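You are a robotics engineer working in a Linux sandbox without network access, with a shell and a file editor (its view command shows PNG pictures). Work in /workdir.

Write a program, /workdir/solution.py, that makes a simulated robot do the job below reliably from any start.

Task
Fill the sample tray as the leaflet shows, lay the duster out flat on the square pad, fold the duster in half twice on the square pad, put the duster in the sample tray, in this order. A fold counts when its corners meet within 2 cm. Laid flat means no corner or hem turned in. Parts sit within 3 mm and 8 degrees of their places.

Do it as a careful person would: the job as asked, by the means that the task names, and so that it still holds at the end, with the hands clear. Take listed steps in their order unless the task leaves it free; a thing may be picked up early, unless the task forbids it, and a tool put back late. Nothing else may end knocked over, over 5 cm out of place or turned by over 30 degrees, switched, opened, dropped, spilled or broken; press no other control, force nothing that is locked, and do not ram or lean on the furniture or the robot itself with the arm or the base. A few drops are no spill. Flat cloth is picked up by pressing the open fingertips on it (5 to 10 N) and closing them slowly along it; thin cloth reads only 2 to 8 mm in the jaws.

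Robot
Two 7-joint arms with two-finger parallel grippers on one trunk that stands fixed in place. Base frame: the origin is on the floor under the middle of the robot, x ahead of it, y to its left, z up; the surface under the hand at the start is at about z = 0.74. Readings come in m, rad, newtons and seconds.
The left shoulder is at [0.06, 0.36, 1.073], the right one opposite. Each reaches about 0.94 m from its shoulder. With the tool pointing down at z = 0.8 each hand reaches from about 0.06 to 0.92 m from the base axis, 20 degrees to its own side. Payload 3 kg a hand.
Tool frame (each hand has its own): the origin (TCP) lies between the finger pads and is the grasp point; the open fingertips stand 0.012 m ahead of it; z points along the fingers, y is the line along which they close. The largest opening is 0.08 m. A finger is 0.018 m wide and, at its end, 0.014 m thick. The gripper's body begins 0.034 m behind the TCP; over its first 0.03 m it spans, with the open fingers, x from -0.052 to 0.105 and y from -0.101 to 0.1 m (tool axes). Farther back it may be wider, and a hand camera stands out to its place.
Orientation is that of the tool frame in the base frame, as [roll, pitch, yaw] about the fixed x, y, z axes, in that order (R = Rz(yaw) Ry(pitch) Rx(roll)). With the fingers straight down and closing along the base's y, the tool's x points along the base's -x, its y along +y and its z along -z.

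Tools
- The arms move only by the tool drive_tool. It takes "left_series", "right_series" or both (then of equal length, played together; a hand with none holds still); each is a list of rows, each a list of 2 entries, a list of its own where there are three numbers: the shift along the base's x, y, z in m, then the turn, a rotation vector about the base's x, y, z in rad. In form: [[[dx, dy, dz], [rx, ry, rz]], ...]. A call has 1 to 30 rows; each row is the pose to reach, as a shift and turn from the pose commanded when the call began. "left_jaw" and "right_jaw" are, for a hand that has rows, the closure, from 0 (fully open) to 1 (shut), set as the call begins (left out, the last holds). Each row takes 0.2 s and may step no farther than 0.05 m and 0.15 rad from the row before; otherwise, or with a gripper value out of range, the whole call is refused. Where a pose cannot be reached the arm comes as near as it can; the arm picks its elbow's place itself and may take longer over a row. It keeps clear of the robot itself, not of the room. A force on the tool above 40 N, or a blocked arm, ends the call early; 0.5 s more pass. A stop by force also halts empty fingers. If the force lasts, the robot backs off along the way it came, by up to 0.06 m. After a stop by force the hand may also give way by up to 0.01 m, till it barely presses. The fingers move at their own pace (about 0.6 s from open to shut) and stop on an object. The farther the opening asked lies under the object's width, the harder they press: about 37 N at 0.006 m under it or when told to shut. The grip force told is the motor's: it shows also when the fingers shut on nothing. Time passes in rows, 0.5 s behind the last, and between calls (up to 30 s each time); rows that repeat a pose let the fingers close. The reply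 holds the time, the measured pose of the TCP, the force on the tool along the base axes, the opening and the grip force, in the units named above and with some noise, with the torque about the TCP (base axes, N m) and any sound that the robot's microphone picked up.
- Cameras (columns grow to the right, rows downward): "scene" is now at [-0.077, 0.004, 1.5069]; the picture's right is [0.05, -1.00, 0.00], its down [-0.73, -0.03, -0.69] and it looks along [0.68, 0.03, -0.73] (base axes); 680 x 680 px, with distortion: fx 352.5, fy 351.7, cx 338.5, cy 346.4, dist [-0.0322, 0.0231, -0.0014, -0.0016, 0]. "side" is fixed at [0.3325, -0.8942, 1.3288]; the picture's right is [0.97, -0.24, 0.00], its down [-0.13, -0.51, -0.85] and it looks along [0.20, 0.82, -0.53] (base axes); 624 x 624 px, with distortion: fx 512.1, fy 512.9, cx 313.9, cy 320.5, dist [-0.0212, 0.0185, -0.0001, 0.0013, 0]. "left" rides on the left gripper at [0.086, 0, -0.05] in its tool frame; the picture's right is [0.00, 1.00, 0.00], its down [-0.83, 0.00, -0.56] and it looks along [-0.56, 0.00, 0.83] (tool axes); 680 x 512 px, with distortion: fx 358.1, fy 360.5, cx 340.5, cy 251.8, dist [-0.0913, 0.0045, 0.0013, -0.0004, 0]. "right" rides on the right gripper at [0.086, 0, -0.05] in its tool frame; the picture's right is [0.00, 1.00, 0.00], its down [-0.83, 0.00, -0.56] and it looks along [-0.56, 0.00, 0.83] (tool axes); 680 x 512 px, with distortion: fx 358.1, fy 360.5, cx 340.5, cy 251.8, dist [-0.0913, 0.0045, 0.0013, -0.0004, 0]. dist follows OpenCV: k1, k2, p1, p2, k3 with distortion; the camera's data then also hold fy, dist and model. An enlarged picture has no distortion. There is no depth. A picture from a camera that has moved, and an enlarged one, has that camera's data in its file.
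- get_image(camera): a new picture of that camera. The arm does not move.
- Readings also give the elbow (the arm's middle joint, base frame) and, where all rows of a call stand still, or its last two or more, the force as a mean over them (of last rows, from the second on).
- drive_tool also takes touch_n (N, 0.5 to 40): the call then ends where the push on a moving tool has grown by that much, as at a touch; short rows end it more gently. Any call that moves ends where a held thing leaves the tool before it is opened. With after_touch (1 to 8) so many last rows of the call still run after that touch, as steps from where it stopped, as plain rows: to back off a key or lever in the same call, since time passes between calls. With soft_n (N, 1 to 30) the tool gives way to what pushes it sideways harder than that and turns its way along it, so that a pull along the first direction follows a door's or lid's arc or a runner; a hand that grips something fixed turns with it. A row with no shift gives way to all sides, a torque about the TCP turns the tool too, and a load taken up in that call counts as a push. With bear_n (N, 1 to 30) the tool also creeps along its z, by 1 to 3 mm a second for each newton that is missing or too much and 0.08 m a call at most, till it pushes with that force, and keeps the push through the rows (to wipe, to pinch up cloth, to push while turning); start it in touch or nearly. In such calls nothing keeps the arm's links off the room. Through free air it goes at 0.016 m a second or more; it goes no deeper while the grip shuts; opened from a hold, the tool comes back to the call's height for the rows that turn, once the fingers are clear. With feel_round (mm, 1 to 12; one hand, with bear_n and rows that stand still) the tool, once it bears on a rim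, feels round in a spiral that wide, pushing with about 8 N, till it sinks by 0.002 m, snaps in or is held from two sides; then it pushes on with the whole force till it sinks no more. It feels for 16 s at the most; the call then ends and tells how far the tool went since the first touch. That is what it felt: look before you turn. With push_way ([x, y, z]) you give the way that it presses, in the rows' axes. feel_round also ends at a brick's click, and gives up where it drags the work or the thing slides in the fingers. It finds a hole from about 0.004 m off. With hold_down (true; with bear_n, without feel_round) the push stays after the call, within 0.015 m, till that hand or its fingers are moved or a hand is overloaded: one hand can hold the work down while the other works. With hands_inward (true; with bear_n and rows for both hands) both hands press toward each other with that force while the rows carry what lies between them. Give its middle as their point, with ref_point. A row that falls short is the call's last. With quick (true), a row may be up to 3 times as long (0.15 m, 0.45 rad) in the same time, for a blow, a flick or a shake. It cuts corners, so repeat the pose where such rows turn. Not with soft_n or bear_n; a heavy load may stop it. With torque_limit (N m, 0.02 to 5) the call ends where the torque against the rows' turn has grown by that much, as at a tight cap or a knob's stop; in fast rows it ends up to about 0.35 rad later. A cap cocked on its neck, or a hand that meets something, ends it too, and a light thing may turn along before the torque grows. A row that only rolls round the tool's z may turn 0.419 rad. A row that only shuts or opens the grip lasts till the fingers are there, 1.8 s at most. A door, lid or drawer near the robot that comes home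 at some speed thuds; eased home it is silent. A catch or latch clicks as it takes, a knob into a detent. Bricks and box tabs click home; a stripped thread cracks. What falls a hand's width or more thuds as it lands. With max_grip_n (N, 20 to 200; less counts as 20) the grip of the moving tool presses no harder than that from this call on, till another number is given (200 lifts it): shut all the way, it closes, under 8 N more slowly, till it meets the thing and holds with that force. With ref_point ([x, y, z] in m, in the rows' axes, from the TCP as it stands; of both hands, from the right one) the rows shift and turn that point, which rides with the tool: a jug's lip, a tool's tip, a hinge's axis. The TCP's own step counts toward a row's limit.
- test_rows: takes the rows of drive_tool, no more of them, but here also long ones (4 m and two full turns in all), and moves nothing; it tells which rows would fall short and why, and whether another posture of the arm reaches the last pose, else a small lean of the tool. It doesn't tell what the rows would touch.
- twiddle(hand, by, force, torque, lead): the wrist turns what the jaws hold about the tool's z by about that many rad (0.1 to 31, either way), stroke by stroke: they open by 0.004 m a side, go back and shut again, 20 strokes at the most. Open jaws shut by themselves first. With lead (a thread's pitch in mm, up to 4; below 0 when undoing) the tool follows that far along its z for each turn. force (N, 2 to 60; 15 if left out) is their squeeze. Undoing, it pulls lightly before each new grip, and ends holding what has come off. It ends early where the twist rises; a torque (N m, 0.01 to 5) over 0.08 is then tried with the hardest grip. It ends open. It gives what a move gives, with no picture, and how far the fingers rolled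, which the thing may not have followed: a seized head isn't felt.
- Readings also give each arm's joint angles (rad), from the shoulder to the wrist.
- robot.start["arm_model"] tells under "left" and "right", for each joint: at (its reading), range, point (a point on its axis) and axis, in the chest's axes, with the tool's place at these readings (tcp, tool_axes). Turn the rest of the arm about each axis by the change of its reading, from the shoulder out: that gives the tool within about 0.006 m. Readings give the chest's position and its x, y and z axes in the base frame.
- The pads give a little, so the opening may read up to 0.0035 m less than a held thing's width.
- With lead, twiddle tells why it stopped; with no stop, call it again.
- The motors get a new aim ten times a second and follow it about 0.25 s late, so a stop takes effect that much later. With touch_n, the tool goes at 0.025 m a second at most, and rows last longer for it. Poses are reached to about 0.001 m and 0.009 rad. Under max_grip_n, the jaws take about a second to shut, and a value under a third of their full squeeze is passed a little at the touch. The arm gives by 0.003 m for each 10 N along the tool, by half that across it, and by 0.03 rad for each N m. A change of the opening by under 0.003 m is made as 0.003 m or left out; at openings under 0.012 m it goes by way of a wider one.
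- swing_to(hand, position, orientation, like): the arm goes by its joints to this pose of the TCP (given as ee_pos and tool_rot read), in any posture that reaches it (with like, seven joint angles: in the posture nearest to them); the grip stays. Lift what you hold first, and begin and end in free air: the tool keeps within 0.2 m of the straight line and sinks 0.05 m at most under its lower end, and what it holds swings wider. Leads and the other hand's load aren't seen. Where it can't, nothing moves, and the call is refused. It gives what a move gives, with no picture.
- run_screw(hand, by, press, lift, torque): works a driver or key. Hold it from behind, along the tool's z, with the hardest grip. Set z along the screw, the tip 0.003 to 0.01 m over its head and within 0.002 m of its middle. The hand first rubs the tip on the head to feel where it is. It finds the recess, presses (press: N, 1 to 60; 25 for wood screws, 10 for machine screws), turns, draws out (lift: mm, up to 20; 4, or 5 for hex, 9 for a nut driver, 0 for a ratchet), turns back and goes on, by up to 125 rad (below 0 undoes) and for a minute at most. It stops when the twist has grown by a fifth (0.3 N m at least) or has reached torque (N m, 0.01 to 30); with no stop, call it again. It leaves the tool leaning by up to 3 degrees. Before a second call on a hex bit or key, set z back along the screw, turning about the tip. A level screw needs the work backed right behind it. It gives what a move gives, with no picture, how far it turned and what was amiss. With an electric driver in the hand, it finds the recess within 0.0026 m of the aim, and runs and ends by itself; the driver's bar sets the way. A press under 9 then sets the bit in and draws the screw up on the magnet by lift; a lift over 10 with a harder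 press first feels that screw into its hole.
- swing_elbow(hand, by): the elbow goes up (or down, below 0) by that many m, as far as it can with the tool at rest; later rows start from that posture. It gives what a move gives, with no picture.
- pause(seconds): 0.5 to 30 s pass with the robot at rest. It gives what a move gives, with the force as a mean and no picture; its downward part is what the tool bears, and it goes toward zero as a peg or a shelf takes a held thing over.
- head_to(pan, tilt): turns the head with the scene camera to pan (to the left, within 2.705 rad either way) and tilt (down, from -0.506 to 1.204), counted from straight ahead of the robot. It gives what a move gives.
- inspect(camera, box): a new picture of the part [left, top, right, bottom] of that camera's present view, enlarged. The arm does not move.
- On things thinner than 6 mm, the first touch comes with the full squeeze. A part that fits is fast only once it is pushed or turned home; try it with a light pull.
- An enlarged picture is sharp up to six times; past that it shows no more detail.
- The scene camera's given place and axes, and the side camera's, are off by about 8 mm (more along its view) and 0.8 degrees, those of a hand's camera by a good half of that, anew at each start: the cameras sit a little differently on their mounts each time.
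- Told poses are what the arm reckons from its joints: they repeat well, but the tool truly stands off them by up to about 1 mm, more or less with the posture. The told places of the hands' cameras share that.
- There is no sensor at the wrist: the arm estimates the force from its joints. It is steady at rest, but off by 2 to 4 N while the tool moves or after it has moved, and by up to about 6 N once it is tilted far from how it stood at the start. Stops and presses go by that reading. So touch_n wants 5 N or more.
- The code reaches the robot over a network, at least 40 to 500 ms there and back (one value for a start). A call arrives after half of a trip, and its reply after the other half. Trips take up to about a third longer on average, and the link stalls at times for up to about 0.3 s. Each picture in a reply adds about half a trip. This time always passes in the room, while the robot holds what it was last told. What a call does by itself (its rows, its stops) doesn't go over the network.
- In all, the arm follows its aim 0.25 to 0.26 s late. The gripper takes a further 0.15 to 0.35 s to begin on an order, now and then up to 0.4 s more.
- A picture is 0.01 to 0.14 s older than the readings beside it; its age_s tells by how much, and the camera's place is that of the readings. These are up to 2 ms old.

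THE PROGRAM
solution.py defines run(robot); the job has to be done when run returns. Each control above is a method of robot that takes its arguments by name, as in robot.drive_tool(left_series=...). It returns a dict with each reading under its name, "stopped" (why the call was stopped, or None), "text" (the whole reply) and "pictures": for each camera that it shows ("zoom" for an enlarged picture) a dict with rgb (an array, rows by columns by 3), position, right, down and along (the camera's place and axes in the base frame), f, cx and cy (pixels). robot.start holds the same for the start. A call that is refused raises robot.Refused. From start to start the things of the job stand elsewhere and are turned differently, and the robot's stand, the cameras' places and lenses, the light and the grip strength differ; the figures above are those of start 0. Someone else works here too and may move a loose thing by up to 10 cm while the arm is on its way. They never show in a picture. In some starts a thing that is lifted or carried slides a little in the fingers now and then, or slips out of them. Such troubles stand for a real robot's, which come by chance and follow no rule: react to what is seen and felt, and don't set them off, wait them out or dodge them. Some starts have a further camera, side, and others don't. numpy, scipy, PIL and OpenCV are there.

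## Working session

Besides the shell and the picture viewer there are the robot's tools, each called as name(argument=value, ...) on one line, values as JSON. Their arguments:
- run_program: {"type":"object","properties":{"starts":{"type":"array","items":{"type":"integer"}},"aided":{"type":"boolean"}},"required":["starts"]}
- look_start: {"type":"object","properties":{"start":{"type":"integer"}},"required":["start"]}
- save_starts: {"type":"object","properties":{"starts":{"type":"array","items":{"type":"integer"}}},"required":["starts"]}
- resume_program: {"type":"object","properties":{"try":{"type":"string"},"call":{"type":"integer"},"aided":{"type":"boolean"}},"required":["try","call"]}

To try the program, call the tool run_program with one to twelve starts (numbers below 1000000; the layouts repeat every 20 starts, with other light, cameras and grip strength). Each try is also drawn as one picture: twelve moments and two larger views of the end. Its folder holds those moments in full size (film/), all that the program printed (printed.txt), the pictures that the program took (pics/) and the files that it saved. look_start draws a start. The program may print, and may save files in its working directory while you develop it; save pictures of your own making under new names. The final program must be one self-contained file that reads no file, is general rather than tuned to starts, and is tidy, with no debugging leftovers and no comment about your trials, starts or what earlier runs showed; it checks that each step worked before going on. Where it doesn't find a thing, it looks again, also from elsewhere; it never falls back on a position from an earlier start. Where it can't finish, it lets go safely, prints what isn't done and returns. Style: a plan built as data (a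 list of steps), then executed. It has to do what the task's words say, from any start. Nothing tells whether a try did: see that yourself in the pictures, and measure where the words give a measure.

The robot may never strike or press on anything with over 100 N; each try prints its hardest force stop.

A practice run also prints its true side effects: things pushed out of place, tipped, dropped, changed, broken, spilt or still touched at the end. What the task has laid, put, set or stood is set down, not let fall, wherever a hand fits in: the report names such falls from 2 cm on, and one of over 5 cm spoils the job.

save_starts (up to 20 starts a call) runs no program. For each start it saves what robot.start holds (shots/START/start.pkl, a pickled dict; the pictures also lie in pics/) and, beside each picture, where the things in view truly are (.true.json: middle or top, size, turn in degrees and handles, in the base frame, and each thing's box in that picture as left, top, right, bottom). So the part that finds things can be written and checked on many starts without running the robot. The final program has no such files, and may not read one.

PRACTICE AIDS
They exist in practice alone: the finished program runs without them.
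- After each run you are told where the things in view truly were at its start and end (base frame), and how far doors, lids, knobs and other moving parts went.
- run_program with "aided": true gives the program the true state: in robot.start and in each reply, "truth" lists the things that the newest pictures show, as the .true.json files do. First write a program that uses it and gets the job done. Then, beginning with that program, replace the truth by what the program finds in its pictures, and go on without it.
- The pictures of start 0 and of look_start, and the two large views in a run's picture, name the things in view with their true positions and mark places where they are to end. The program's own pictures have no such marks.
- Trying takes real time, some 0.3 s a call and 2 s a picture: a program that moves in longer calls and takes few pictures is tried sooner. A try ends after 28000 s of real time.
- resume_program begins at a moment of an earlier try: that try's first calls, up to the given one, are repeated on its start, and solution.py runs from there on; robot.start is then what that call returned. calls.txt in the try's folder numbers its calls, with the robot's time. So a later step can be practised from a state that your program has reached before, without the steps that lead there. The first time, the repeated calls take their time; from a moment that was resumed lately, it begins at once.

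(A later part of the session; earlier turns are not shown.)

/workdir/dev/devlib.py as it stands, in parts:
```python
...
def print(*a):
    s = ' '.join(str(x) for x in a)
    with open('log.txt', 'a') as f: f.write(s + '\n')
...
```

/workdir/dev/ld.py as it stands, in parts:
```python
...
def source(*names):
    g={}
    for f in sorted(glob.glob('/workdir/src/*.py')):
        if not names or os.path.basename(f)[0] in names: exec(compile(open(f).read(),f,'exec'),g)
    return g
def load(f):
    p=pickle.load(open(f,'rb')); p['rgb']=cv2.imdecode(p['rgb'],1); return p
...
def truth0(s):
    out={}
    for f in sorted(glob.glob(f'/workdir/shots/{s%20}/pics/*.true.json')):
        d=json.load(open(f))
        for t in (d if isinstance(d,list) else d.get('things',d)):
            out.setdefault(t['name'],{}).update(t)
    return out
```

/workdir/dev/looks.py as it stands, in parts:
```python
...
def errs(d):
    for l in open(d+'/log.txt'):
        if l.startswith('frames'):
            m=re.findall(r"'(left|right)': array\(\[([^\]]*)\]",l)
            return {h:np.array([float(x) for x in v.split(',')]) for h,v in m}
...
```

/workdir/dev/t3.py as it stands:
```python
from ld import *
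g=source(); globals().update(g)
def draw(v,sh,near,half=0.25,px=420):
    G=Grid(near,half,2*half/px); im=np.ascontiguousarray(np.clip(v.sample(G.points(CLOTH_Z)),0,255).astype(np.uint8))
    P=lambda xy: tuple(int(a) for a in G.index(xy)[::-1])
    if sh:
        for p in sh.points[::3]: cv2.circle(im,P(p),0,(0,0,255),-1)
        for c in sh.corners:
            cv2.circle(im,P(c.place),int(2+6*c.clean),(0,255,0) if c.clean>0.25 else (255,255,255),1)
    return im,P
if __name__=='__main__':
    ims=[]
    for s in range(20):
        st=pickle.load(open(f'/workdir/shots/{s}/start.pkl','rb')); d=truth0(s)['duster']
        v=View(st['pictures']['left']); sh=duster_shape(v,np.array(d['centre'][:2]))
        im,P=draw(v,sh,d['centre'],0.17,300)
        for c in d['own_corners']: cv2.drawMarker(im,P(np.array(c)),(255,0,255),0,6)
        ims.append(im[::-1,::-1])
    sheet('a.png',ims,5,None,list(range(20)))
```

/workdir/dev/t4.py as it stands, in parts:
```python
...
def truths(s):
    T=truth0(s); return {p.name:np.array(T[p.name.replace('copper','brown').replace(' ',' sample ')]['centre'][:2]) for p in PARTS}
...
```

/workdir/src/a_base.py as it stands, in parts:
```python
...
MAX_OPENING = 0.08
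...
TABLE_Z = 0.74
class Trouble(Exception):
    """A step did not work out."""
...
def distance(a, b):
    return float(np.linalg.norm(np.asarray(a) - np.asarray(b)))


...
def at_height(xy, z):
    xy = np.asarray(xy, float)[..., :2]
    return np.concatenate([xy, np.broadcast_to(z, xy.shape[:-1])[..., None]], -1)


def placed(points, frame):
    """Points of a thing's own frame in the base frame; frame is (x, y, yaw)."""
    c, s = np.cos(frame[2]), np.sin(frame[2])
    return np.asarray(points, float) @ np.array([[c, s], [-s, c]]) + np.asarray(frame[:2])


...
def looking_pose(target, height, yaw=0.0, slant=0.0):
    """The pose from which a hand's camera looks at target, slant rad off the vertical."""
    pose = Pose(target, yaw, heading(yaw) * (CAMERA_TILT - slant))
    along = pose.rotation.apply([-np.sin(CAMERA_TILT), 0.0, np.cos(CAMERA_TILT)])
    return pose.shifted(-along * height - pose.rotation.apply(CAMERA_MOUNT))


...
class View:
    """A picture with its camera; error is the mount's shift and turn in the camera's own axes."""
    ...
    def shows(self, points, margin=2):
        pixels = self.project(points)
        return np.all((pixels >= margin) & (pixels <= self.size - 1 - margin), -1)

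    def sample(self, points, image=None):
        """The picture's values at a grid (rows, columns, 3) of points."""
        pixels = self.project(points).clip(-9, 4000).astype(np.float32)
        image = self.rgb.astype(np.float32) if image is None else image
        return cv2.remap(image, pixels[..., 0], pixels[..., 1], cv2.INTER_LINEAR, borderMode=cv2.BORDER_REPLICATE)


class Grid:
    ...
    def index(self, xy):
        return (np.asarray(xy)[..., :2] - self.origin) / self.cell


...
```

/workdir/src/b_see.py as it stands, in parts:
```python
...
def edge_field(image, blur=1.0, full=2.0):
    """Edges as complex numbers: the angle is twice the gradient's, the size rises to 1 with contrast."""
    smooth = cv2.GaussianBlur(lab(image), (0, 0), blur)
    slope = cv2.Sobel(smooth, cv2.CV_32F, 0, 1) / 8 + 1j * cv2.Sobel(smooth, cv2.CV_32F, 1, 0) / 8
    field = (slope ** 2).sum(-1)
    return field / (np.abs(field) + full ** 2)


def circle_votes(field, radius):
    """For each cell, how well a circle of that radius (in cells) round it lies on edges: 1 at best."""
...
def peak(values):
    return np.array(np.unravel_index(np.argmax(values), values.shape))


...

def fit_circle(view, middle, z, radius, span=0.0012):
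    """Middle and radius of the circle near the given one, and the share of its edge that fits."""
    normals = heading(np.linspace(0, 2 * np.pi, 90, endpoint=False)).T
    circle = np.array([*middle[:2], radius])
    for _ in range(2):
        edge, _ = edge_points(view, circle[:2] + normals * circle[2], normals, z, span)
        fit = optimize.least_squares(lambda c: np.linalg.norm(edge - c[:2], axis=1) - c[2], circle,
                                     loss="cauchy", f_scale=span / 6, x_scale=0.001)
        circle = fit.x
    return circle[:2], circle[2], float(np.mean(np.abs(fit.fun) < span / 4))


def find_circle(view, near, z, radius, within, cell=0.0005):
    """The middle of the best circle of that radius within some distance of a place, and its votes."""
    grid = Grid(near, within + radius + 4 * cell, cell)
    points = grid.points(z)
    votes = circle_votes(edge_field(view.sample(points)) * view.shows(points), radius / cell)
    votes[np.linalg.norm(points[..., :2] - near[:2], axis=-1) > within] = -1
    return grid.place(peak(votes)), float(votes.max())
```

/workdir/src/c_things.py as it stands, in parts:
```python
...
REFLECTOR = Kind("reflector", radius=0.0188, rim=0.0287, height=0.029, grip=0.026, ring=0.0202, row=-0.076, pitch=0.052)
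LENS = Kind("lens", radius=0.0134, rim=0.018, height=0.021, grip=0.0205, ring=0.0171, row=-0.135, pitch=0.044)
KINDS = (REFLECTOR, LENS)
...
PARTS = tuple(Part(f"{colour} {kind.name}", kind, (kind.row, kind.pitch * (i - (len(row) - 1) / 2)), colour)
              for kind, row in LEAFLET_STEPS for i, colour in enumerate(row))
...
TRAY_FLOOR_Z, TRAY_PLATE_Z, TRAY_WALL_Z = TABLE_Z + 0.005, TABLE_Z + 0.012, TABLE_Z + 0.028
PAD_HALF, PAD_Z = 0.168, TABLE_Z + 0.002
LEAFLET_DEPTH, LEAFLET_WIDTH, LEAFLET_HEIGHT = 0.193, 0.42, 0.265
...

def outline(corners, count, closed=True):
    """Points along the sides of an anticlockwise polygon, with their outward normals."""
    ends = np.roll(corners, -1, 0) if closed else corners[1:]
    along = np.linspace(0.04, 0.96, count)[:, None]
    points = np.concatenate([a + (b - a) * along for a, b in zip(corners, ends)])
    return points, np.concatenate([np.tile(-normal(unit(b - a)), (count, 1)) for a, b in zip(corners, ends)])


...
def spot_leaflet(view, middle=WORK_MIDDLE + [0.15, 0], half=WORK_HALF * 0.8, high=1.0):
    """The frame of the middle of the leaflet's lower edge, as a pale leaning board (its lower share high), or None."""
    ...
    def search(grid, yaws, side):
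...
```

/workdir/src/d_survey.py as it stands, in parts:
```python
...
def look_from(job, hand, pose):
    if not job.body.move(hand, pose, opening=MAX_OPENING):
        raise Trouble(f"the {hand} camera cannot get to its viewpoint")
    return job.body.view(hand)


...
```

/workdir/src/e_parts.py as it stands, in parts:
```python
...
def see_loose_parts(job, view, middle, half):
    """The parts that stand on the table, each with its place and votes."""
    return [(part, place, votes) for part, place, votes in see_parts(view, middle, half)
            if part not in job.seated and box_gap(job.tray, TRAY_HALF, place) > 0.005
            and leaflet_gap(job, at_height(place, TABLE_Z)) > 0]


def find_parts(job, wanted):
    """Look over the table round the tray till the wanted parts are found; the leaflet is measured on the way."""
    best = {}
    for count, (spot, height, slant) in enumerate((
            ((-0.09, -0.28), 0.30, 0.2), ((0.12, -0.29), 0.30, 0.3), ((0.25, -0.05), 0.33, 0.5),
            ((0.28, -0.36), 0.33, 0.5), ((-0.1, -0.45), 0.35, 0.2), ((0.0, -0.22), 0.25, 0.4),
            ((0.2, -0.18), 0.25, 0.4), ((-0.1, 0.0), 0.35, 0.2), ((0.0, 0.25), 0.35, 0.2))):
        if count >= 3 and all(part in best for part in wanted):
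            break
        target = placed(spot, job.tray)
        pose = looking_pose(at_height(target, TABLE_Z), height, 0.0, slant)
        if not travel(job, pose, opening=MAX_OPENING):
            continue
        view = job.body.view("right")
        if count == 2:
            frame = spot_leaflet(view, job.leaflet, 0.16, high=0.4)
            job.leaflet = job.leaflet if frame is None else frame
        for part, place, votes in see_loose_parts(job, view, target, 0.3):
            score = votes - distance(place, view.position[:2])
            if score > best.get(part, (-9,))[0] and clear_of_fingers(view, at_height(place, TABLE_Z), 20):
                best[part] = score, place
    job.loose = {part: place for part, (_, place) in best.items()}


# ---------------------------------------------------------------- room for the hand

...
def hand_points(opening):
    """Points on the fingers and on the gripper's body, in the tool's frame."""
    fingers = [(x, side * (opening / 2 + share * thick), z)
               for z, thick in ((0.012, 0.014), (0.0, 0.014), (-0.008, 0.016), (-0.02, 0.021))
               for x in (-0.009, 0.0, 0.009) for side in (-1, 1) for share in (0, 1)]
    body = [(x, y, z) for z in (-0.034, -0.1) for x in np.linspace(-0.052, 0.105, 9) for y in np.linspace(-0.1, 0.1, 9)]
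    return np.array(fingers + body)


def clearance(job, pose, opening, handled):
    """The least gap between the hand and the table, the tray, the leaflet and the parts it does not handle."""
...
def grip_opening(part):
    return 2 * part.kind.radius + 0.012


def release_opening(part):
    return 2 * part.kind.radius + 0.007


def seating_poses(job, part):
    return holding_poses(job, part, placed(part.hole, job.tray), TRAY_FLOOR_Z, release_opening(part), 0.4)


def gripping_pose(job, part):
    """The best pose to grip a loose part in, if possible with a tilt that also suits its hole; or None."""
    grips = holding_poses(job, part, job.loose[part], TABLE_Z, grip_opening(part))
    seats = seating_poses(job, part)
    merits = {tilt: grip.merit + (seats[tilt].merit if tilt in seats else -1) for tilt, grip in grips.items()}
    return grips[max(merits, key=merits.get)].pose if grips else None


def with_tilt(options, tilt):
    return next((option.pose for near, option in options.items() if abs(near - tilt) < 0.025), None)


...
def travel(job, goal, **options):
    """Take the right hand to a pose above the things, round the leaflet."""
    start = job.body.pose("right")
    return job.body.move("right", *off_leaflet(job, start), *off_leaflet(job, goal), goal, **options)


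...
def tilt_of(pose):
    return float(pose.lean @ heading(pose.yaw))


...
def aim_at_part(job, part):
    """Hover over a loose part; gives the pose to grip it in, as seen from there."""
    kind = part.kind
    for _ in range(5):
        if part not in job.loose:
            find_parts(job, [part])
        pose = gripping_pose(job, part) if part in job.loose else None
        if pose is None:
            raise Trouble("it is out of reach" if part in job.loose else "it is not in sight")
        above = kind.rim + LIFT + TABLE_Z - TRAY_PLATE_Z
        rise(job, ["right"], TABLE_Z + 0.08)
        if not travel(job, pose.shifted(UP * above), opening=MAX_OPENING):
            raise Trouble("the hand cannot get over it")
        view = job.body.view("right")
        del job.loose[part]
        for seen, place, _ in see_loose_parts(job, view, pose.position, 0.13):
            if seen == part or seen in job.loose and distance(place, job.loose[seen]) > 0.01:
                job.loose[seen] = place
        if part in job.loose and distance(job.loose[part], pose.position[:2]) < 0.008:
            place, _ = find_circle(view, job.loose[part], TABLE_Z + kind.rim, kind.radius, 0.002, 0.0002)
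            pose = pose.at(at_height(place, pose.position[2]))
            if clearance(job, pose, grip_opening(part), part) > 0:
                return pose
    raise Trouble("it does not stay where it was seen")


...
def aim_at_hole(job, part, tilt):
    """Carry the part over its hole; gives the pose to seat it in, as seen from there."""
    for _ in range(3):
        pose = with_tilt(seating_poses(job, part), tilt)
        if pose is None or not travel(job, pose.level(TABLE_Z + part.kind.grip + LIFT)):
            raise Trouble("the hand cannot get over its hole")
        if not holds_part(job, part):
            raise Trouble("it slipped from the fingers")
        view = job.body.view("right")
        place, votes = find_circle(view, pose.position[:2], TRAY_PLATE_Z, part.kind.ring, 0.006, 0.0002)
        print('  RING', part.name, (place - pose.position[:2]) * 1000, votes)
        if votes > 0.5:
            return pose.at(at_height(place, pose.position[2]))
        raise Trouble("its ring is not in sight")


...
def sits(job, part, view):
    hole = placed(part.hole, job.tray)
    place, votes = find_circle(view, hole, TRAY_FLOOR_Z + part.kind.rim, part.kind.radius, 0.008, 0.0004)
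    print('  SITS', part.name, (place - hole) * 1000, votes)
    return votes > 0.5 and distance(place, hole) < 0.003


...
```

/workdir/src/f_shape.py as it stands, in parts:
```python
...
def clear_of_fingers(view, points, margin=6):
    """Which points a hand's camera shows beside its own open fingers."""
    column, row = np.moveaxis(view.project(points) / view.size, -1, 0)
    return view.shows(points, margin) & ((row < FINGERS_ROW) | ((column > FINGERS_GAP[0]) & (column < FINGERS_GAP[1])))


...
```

View /workdir/view/a.png

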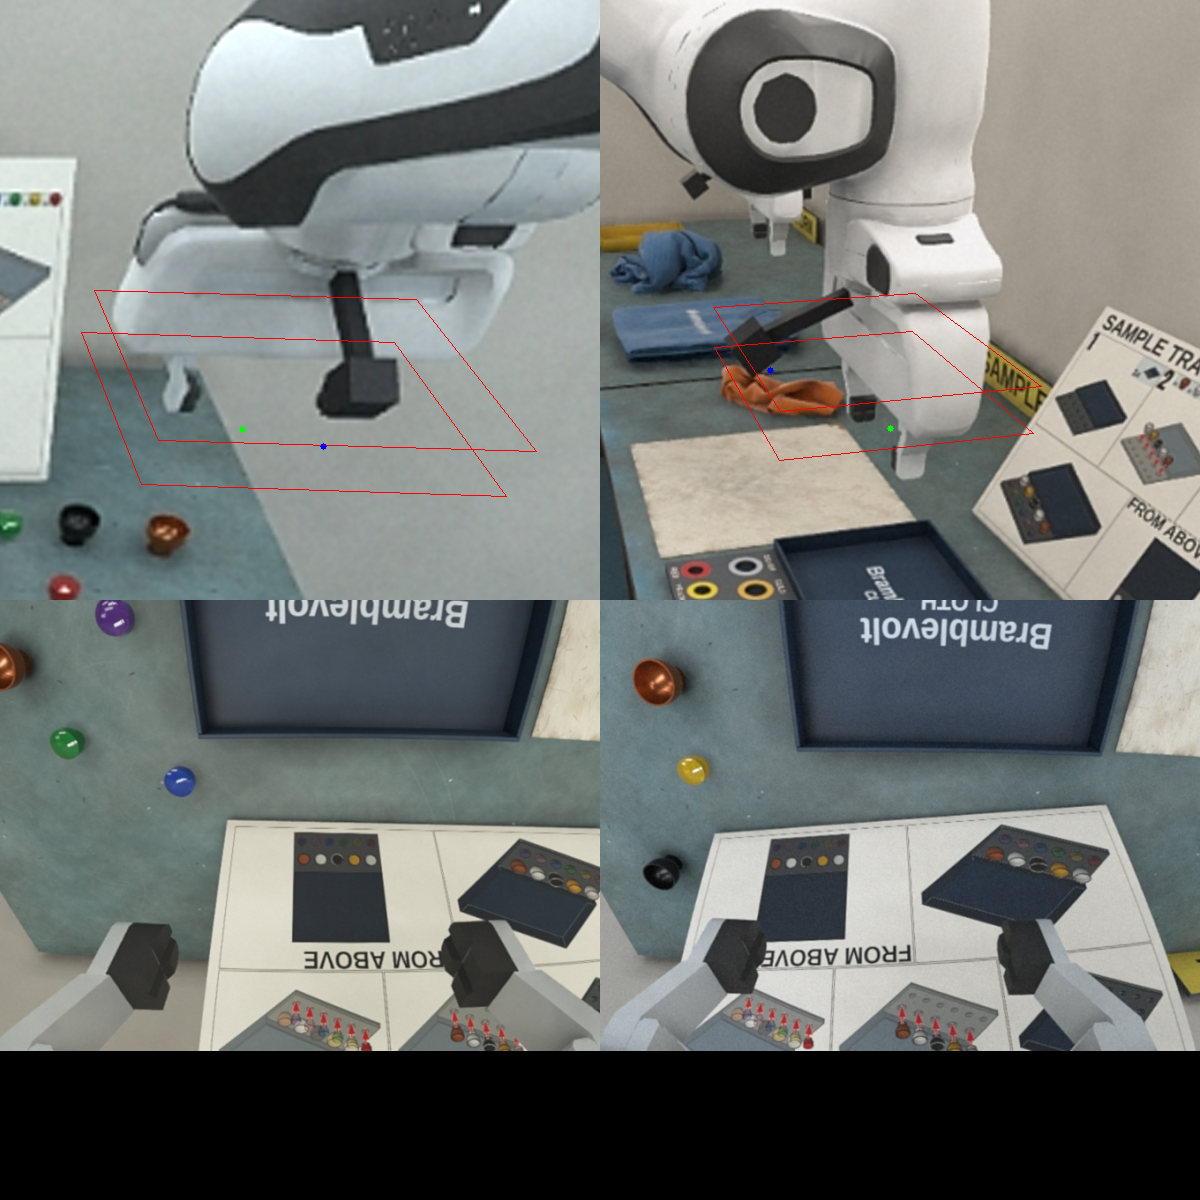

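```bash
cd /workdir; python - <<'E'
import re,glob,numpy as np
A={'reflector':[],'lens':[]}
for d in sorted(glob.glob('runs/028_*')):
    last={}
    for l in open(d+'/log.txt'):
        m=re.match(r'\s+(DEPTH|FELT) (\w+) (\w+) \[(.*)\]',l)
        if m: last[m[2],m[3]]=[float(x) for x in m[4].split()]+[m[1]=='FELT']
    for (c,k),v in last.items(): A[k].append(v)
for k,v in A.items():
    v=np.array(v); print(k,len(v),'felt',v[:,3].sum(),'mean',v.mean(0).round(2),'sd',v.std(0).round(2),'felt mean',v[v[:,3]>0].mean(0).round(2))
E
python - <<'E'
p='/workdir/src/e_parts.py'; s=open(p).read()
s=s.replace('''    body = [(x, y, z) for z in (-0.034, -0.1) for x in np.linspace(-0.052, 0.105, 9) for y in np.linspace(-0.1, 0.1, 9)]
    return np.array(fingers + body)''','''    body = product(np.linspace(-0.052, 0.035, 5), np.linspace(-0.1, 0.1, 11), (-0.034, -0.07, -0.11))
    camera = product((0.06, 0.085, 0.105), (-0.022, 0.0, 0.022), (-0.034, -0.07))
    return np.array([*fingers, *body, *camera])''')
a=s.index('def find_parts'); b=s.index('# ---------------------------------------------------------------- room')
s=s[:a]+'''def find_parts(job, wanted):
    """Look over the table round the tray till the wanted parts are found."""
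    best = {}
    for count, (spot, height, slant) in enumerate((
            ((-0.09, -0.28), 0.30, 0.2), ((0.12, -0.29), 0.30, 0.3), ((0.24, -0.12), 0.33, 0.4),
            ((0.28, -0.36), 0.33, 0.5), ((-0.1, -0.45), 0.35, 0.2), ((0.0, -0.22), 0.25, 0.4),
            ((0.2, -0.18), 0.25, 0.4), ((-0.1, 0.0), 0.35, 0.2), ((0.1, 0.2), 0.35, 0.3))):
        if count >= 3 and all(part in best for part in wanted):
            break
        target = placed(spot, job.tray)
        if not travel(job, looking_pose(at_height(target, TABLE_Z), height, 0.0, slant), opening=MAX_OPENING):
            continue
        view = job.body.view("right")
        for part, place, votes in see_loose_parts(job, view, target, 0.3):
            score = votes - distance(place, view.position[:2])
            if score > best.get(part, (-9,))[0] and clear_of_fingers(view, at_height(place, TABLE_Z), 20):
                best[part] = score, place
    job.loose = {part: place for part, (_, place) in best.items()}


'''+s[b:]
s=s.replace("0.002, 0.0002)","0.002)").replace("0.006, 0.0002)","0.006)").replace("0.008, 0.0004)","0.008)")
open(p,'w').write(s)
p='/workdir/src/b_see.py'; s=open(p).read()
s=s.replace('''def fit_circle''','''def fine_peak(values):
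    """The place of the highest value, to a fraction of a cell."""
    top = np.clip(peak(values), 1, np.array(values.shape) - 2)
    before, after = (np.array([values[tuple(top + way * step)] for step in np.eye(2, dtype=int)]) for way in (-1, 1))
    return top + np.clip(0.5 * (after - before) / np.maximum(2 * values[tuple(top)] - before - after, 1e-6), -0.5, 0.5)


def fit_circle''')
s=s.replace("within, cell=0.0005):","reach, cell=0.0004):").replace("within + radius + 4","reach + radius + 4").replace("axis=-1) > within] = -1","axis=-1) > reach] = 0").replace("return grid.place(peak(votes)), float","return grid.place(fine_peak(votes)), float")
s=s.replace("votes = circle_votes(edge_field(view.sample(points)) * view.shows(points), radius / cell)","votes = circle_votes(edge_field(view.sample(points), full=1.2) * view.shows(points), radius / cell)")
open(p,'w').write(s)
p='/workdir/src/c_things.py'; s=open(p).read()
s=s.replace("grip=0.0205","grip=0.0228")
open(p,'w').write(s)
p='/workdir/src/d_survey.py'; s=open(p).read()
s=s.rstrip('\n')+'''


def measure_leaflet(job):
    """Look at the leaflet's lower edge, which the hand has to keep clear of."""
    for half, height in ((0.05, 0.34), (0.14, 0.38)):
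        view = look_from(job, "right", looking_pose(at_height(job.leaflet, TABLE_Z), height, 0.0, 0.5))
        frame = spot_leaflet(view, job.leaflet, half, high=0.4)
        if frame is not None:
            job.leaflet = frame
            return
    raise Trouble("the leaflet is not where it was")


'''
open(p,'w').write(s)
E
cd dev; python - <<'E'
from t4 import *
import re
g=source(); globals().update(g)
class J: pass
for s,lf in ((3,(0.844,-0.3,0.096)),(13,(0.858,-0.196,-0.061)),(4,(0.848,-0.218,-0.044))):
    T=truths(s); job=J(); job.tray=np.array([*truth0(s)['sample tray']['centre'][:2],0]); job.seated=set(); job.leaflet=np.array(lf)
    job.loose={p:T[p.name] for p in PARTS}; out=[]
    for p in PARTS:
        q=gripping_pose(job,p); r=q and with_tilt(seating_poses(job,p),tilt_of(q))
        o='NONE' if q is None else f"{np.degrees(q.yaw):.0f}/{tilt_of(q):.2f}/{clearance(job,q,grip_opening(p),p)*1000:.0f}"+(f'>{np.degrees(r.yaw):.0f}/{clearance(job,r,release_opening(p),p)*1000:.0f}' if r else 'R')
        if not(o.startswith('90/0.00') and '>90' in o): out.append(p.colour+':'+o)
        del job.loose[p]; job.seated.add(p)
    print(s,*out)
# black ring with the new search
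from looks import errs
for s in (13,15,4,7):
    d=f'/workdir/runs/028_start{s}'; L=open(d+'/log.txt').read().split('\n'); E=errs(d); tr=np.array([*truth0(s)['sample tray']['centre'][:2],0])
    for i,l in enumerate(L):
        if 'RING black' in l or 'SITS black' in l:
            n=int(re.search(r'\[(\d+)\]',L[i-1])[1]); v=View(load(f'{d}/p{n:03d}.pkl'),E['right']); h=placed(PARTS[2].hole,tr)
            c,vo=find_circle(v,h,*((TRAY_PLATE_Z,0.0202) if 'RING' in l else (TRAY_FLOOR_Z+0.0287,0.0188)),0.007); print(s,l,'|',(c-h)*1000,vo)
E
```

```text
reflector 27 felt 14.0 mean [ 0.27 -0.68 -0.34  0.52] sd [0.75 0.57 0.47 0.5 ] felt mean [ 0.24 -0.96 -0.19  1.  ]
lens 36 felt 11.0 mean [ 0.16 -0.28  0.08  0.31] sd [0.5  0.61 0.54 0.46] felt mean [-0.13 -0.79 -0.05  1.  ]
3 black:180/0.80/1R
13 purple:0/0.00/11>90/7
4 copper:90/0.05/14>90/5 purple:60/0.00/5>90/7
13   RING black reflector [0.  0.4] 0.4224984347820282 | [-0.8854 -0.0406] 0.7480416297912598
15   RING black reflector [-0.2 -0.2] 0.42873823642730713 | [-0.1449 -0.4725] 0.7482428550720215
4   RING black reflector [ 0.2 -0.4] 0.5750622153282166 | [-0.3905  0.1859] 0.82491135597229
4   SITS black reflector [ 2.  -0.4] 0.5416162014007568 | [ 0.0509 -0.1472] 0.6284245252609253
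7   RING black reflector [-0.4  0.4] 0.5410288572311401 | [ 0.4547 -0.4232] 0.8018898963928223
7   SITS black reflector [ 0.4 -0.4] 0.5444453358650208 | [ 1.2101 -1.3512] 0.6527647376060486
```

```bash
cd /workdir; sed -i 's/^PAD_HALF, PAD_Z = /RING_Z = TRAY_PLATE_Z + 0.0007\nPAD_HALF, PAD_Z = /' src/c_things.py
python - <<'E'
p='/workdir/src/c_things.py'; s=open(p).read()
a=s.index('def outline'); s=s[:a]+s[a:].replace('TRAY_PLATE_Z','RING_Z'); open(p,'w').write(s)
p='/workdir/src/d_survey.py'; s=open(p).read(); s=s.replace('TRAY_PLATE_Z','RING_Z'); open(p,'w').write(s)
p='/workdir/src/e_parts.py'; s=open(p).read(); s=s.replace('pose.position[:2], TRAY_PLATE_Z, part.kind.ring','pose.position[:2], RING_Z, part.kind.ring'); open(p,'w').write(s)
E
cd dev; python looks.py 007 5 330 0 3 5 7 8 10; tail -n 45 ../runs/020_start8/solution.py | grep -v "^    job\.\|^def resumed" | tail -n 18 | cut -c1-260; echo ----; tail -n 16 ../runs/022_start8/solution.py | cut -c1-260; echo ----; tail -n 18 ../runs/025_start8/solution.py | cut -c1-260; echo ---; tail -n 16 ../runs/026_start8/solution.py | cut -c1-260
```

```text
    P={k:pinch_pose(k,src[k]+X*0.007-Y*OUTWARD[k]*0.012,X,-OUTWARD[k]*np.pi/2) for k in HANDS}
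    pinch1(job,P,0.028,pics=False); robot.cloth('pinched')
    Q={k:eased(k,P[k].at(at_height(dst[k]-X*0.027-Y*OUTWARD[k]*0.012,0.763))) for k in HANDS}
    A={k:arc(b.pose(k),Q[k],0.075) for k in HANDS}
    b.drive({k:A[k][:7] for k in HANDS},settle=1); cams(job)
    b.drive({k:A[k][7:] for k in HANDS},settle=1); robot.cloth('placed')
    b.stay(HANDS,2,opening=0.03); rise(job,HANDS,0.80); robot.cloth('released')
    s=snap(job,'a'); C=four(s)
    X=unit(C[1]-C[0]+C[2]-C[3]); Y=normal(X)
    p=pinch_pose('left',(C[2]+C[3])/2-Y*0.007,Y,0.0)
    pinch1(job,{'left':p},0.028); robot.cloth('pinched2')
    q=eased('left',p.at(at_height((C[0]+C[1])/2+Y*0.027,0.766)))
    A=arc(b.pose('left'),q,0.075)
    b.move('left',*A[:4]); cams(job,['left']); b.call('get_image',camera='scene')
    b.move('left',*A[4:7]); cams(job,['left'])
    b.move('left',*A[7:]); cams(job,['left']); meet(robot,'placed2')
    b.stay(['left'],2,opening=0.03); rise(job,HANDS,0.80); cams(job,['left']); meet(robot,'released2')
    s=snap(job,'b')
----
    down(job,P,0.08,force=4)
    goal=np.array([job.pad[0],job.pad[1]-0.05]); z={k:b.pose(k).position[2] for k in HANDS}
    legs=[in_line(f[:2]+(goal-f[:2])*t,heading((f[2]+np.pi/2)*(1-t)),span+0.003*min(1,t*4),0) for t in np.linspace(0,1,17)[1:]]
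    b.drive({k:[l[k].level(z[k]) for l in legs] for k in HANDS},bear_n=4); cams(job); meet(robot,'turned')
    rise(job,HANDS,0.82)
    s=snap(job,'b'); C=four(s)
    X=unit(C[1]-C[0]+C[2]-C[3]); Y=normal(X)
    span=distance(C[0],C[3])-0.022
    P=in_line((C[0]+C[3])/2+X*0.026,Y,span,0.759,0.3)
    pinch1(job,P,0.030); meet(robot,'pinched2')
    Q=in_line((C[1]+C[2])/2-X*0.03,Y,span,0.768,0.3)
    A={k:arc(b.pose(k),Q[k],0.07) for k in HANDS}
    b.drive({k:A[k][:7] for k in HANDS},settle=1); cams(job)
    b.drive({k:A[k][7:] for k in HANDS},settle=1); meet(robot,'placed2')
    b.stay(HANDS,2,opening=0.04); rise(job,HANDS,0.80); cams(job); meet(robot,'released2')
    s=snap(job,'c')
----
    b.drive({h:[b.pose(h).shifted(UP*0.012)] for h in poses},step=0.006,opening=0.0)
    if pics: cams(job,poses)
@dev
def run(robot):
    job=resumed(robot); b=job.body
    s=snap(job,'b'); f,h=quad(s); C=placed(SQUARE*h,f); print('NOTE',f,h)
    X=unit(C[1]-C[0]+C[2]-C[3]); Y=normal(X)
    C=four(s)
    span=distance(C[0],C[3])-0.018
    P=in_line((C[0]+C[3])/2+X*0.010,Y,span,0.759,0.25)
    P={k:Pose(p.position,p.yaw,p.lean-X*0.03) for k,p in P.items()}
    pinch1(job,P,0.034,20); meet(robot,'pinched2'); print('NOTE',[b.opening(k) for k in HANDS])
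    Q=in_line((C[1]+C[2])/2-X*0.022,Y,span,0.768,0.25)
    A={k:arc(b.pose(k),Q[k],0.07) for k in HANDS}
    b.drive({k:A[k][:7] for k in HANDS},settle=1); cams(job)
    b.drive({k:A[k][7:] for k in HANDS},settle=1); meet(robot,'placed2')
    b.stay(HANDS,2,opening=0.04); rise(job,HANDS,0.80); cams(job); meet(robot,'released2')
    s=snap(job,'c'); b.close_up('left',at_height(s.middle,0.745),0.09)
---
    b.move('left',b.pose('left').shifted([-0.1,0.2,0]))
    p=Pose(at_height(f[:2],0.762),np.pi/2-TURN/2-0.0*np.pi)
    p=Pose(at_height(f[:2],0.762),0.0)
    down(job,{'right':p},0.08,5,0.763); q=b.pose('right')
    b.move('right',Pose(q.position+[-0.02,0,0],q.yaw+TURN-f[2]),bear_n=5); rise(job,['right'],0.85); meet(robot,'turned')
    s=snap(job,'c'); f,h=quad(s); print('NOTE',f,h)
    b.move('left',b.pose('left').shifted([-0.1,0.2,0]))
    X=heading(f[2]); Y=normal(X)
    p=Pose(at_height(placed([0,-h[1]+0.014],f),0.759),f[2],-Y*0.04)
    pinch1(job,{'right':p},0.042,25); print('NOTE',b.opening('right')); meet(robot,'pinched')
    bay=placed(BAY_MIDDLE,job.tray)
    b.move('right',Pose([p.position[0],p.position[1]-0.02,0.805]),step=0.02); cams(job,['right']); b.call('get_image',camera='scene')
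    b.move('right',Pose([bay[0],bay[1]+0.10,0.81]),Pose([bay[0],bay[1]+0.03,0.81]),step=0.02); cams(job,['right'])
    b.move('right',Pose([bay[0],bay[1]-0.06,0.775]),Pose([bay[0],bay[1]-0.065,0.767]),step=0.02); cams(job,['right']); meet(robot,'placed')
    b.stay(['right'],2,opening=0.04); rise(job,['right'],0.85); meet(robot,'released')
    look_from(job,'right',looking_pose(at_height(bay,0.745),0.25,0.0,0.2))
```

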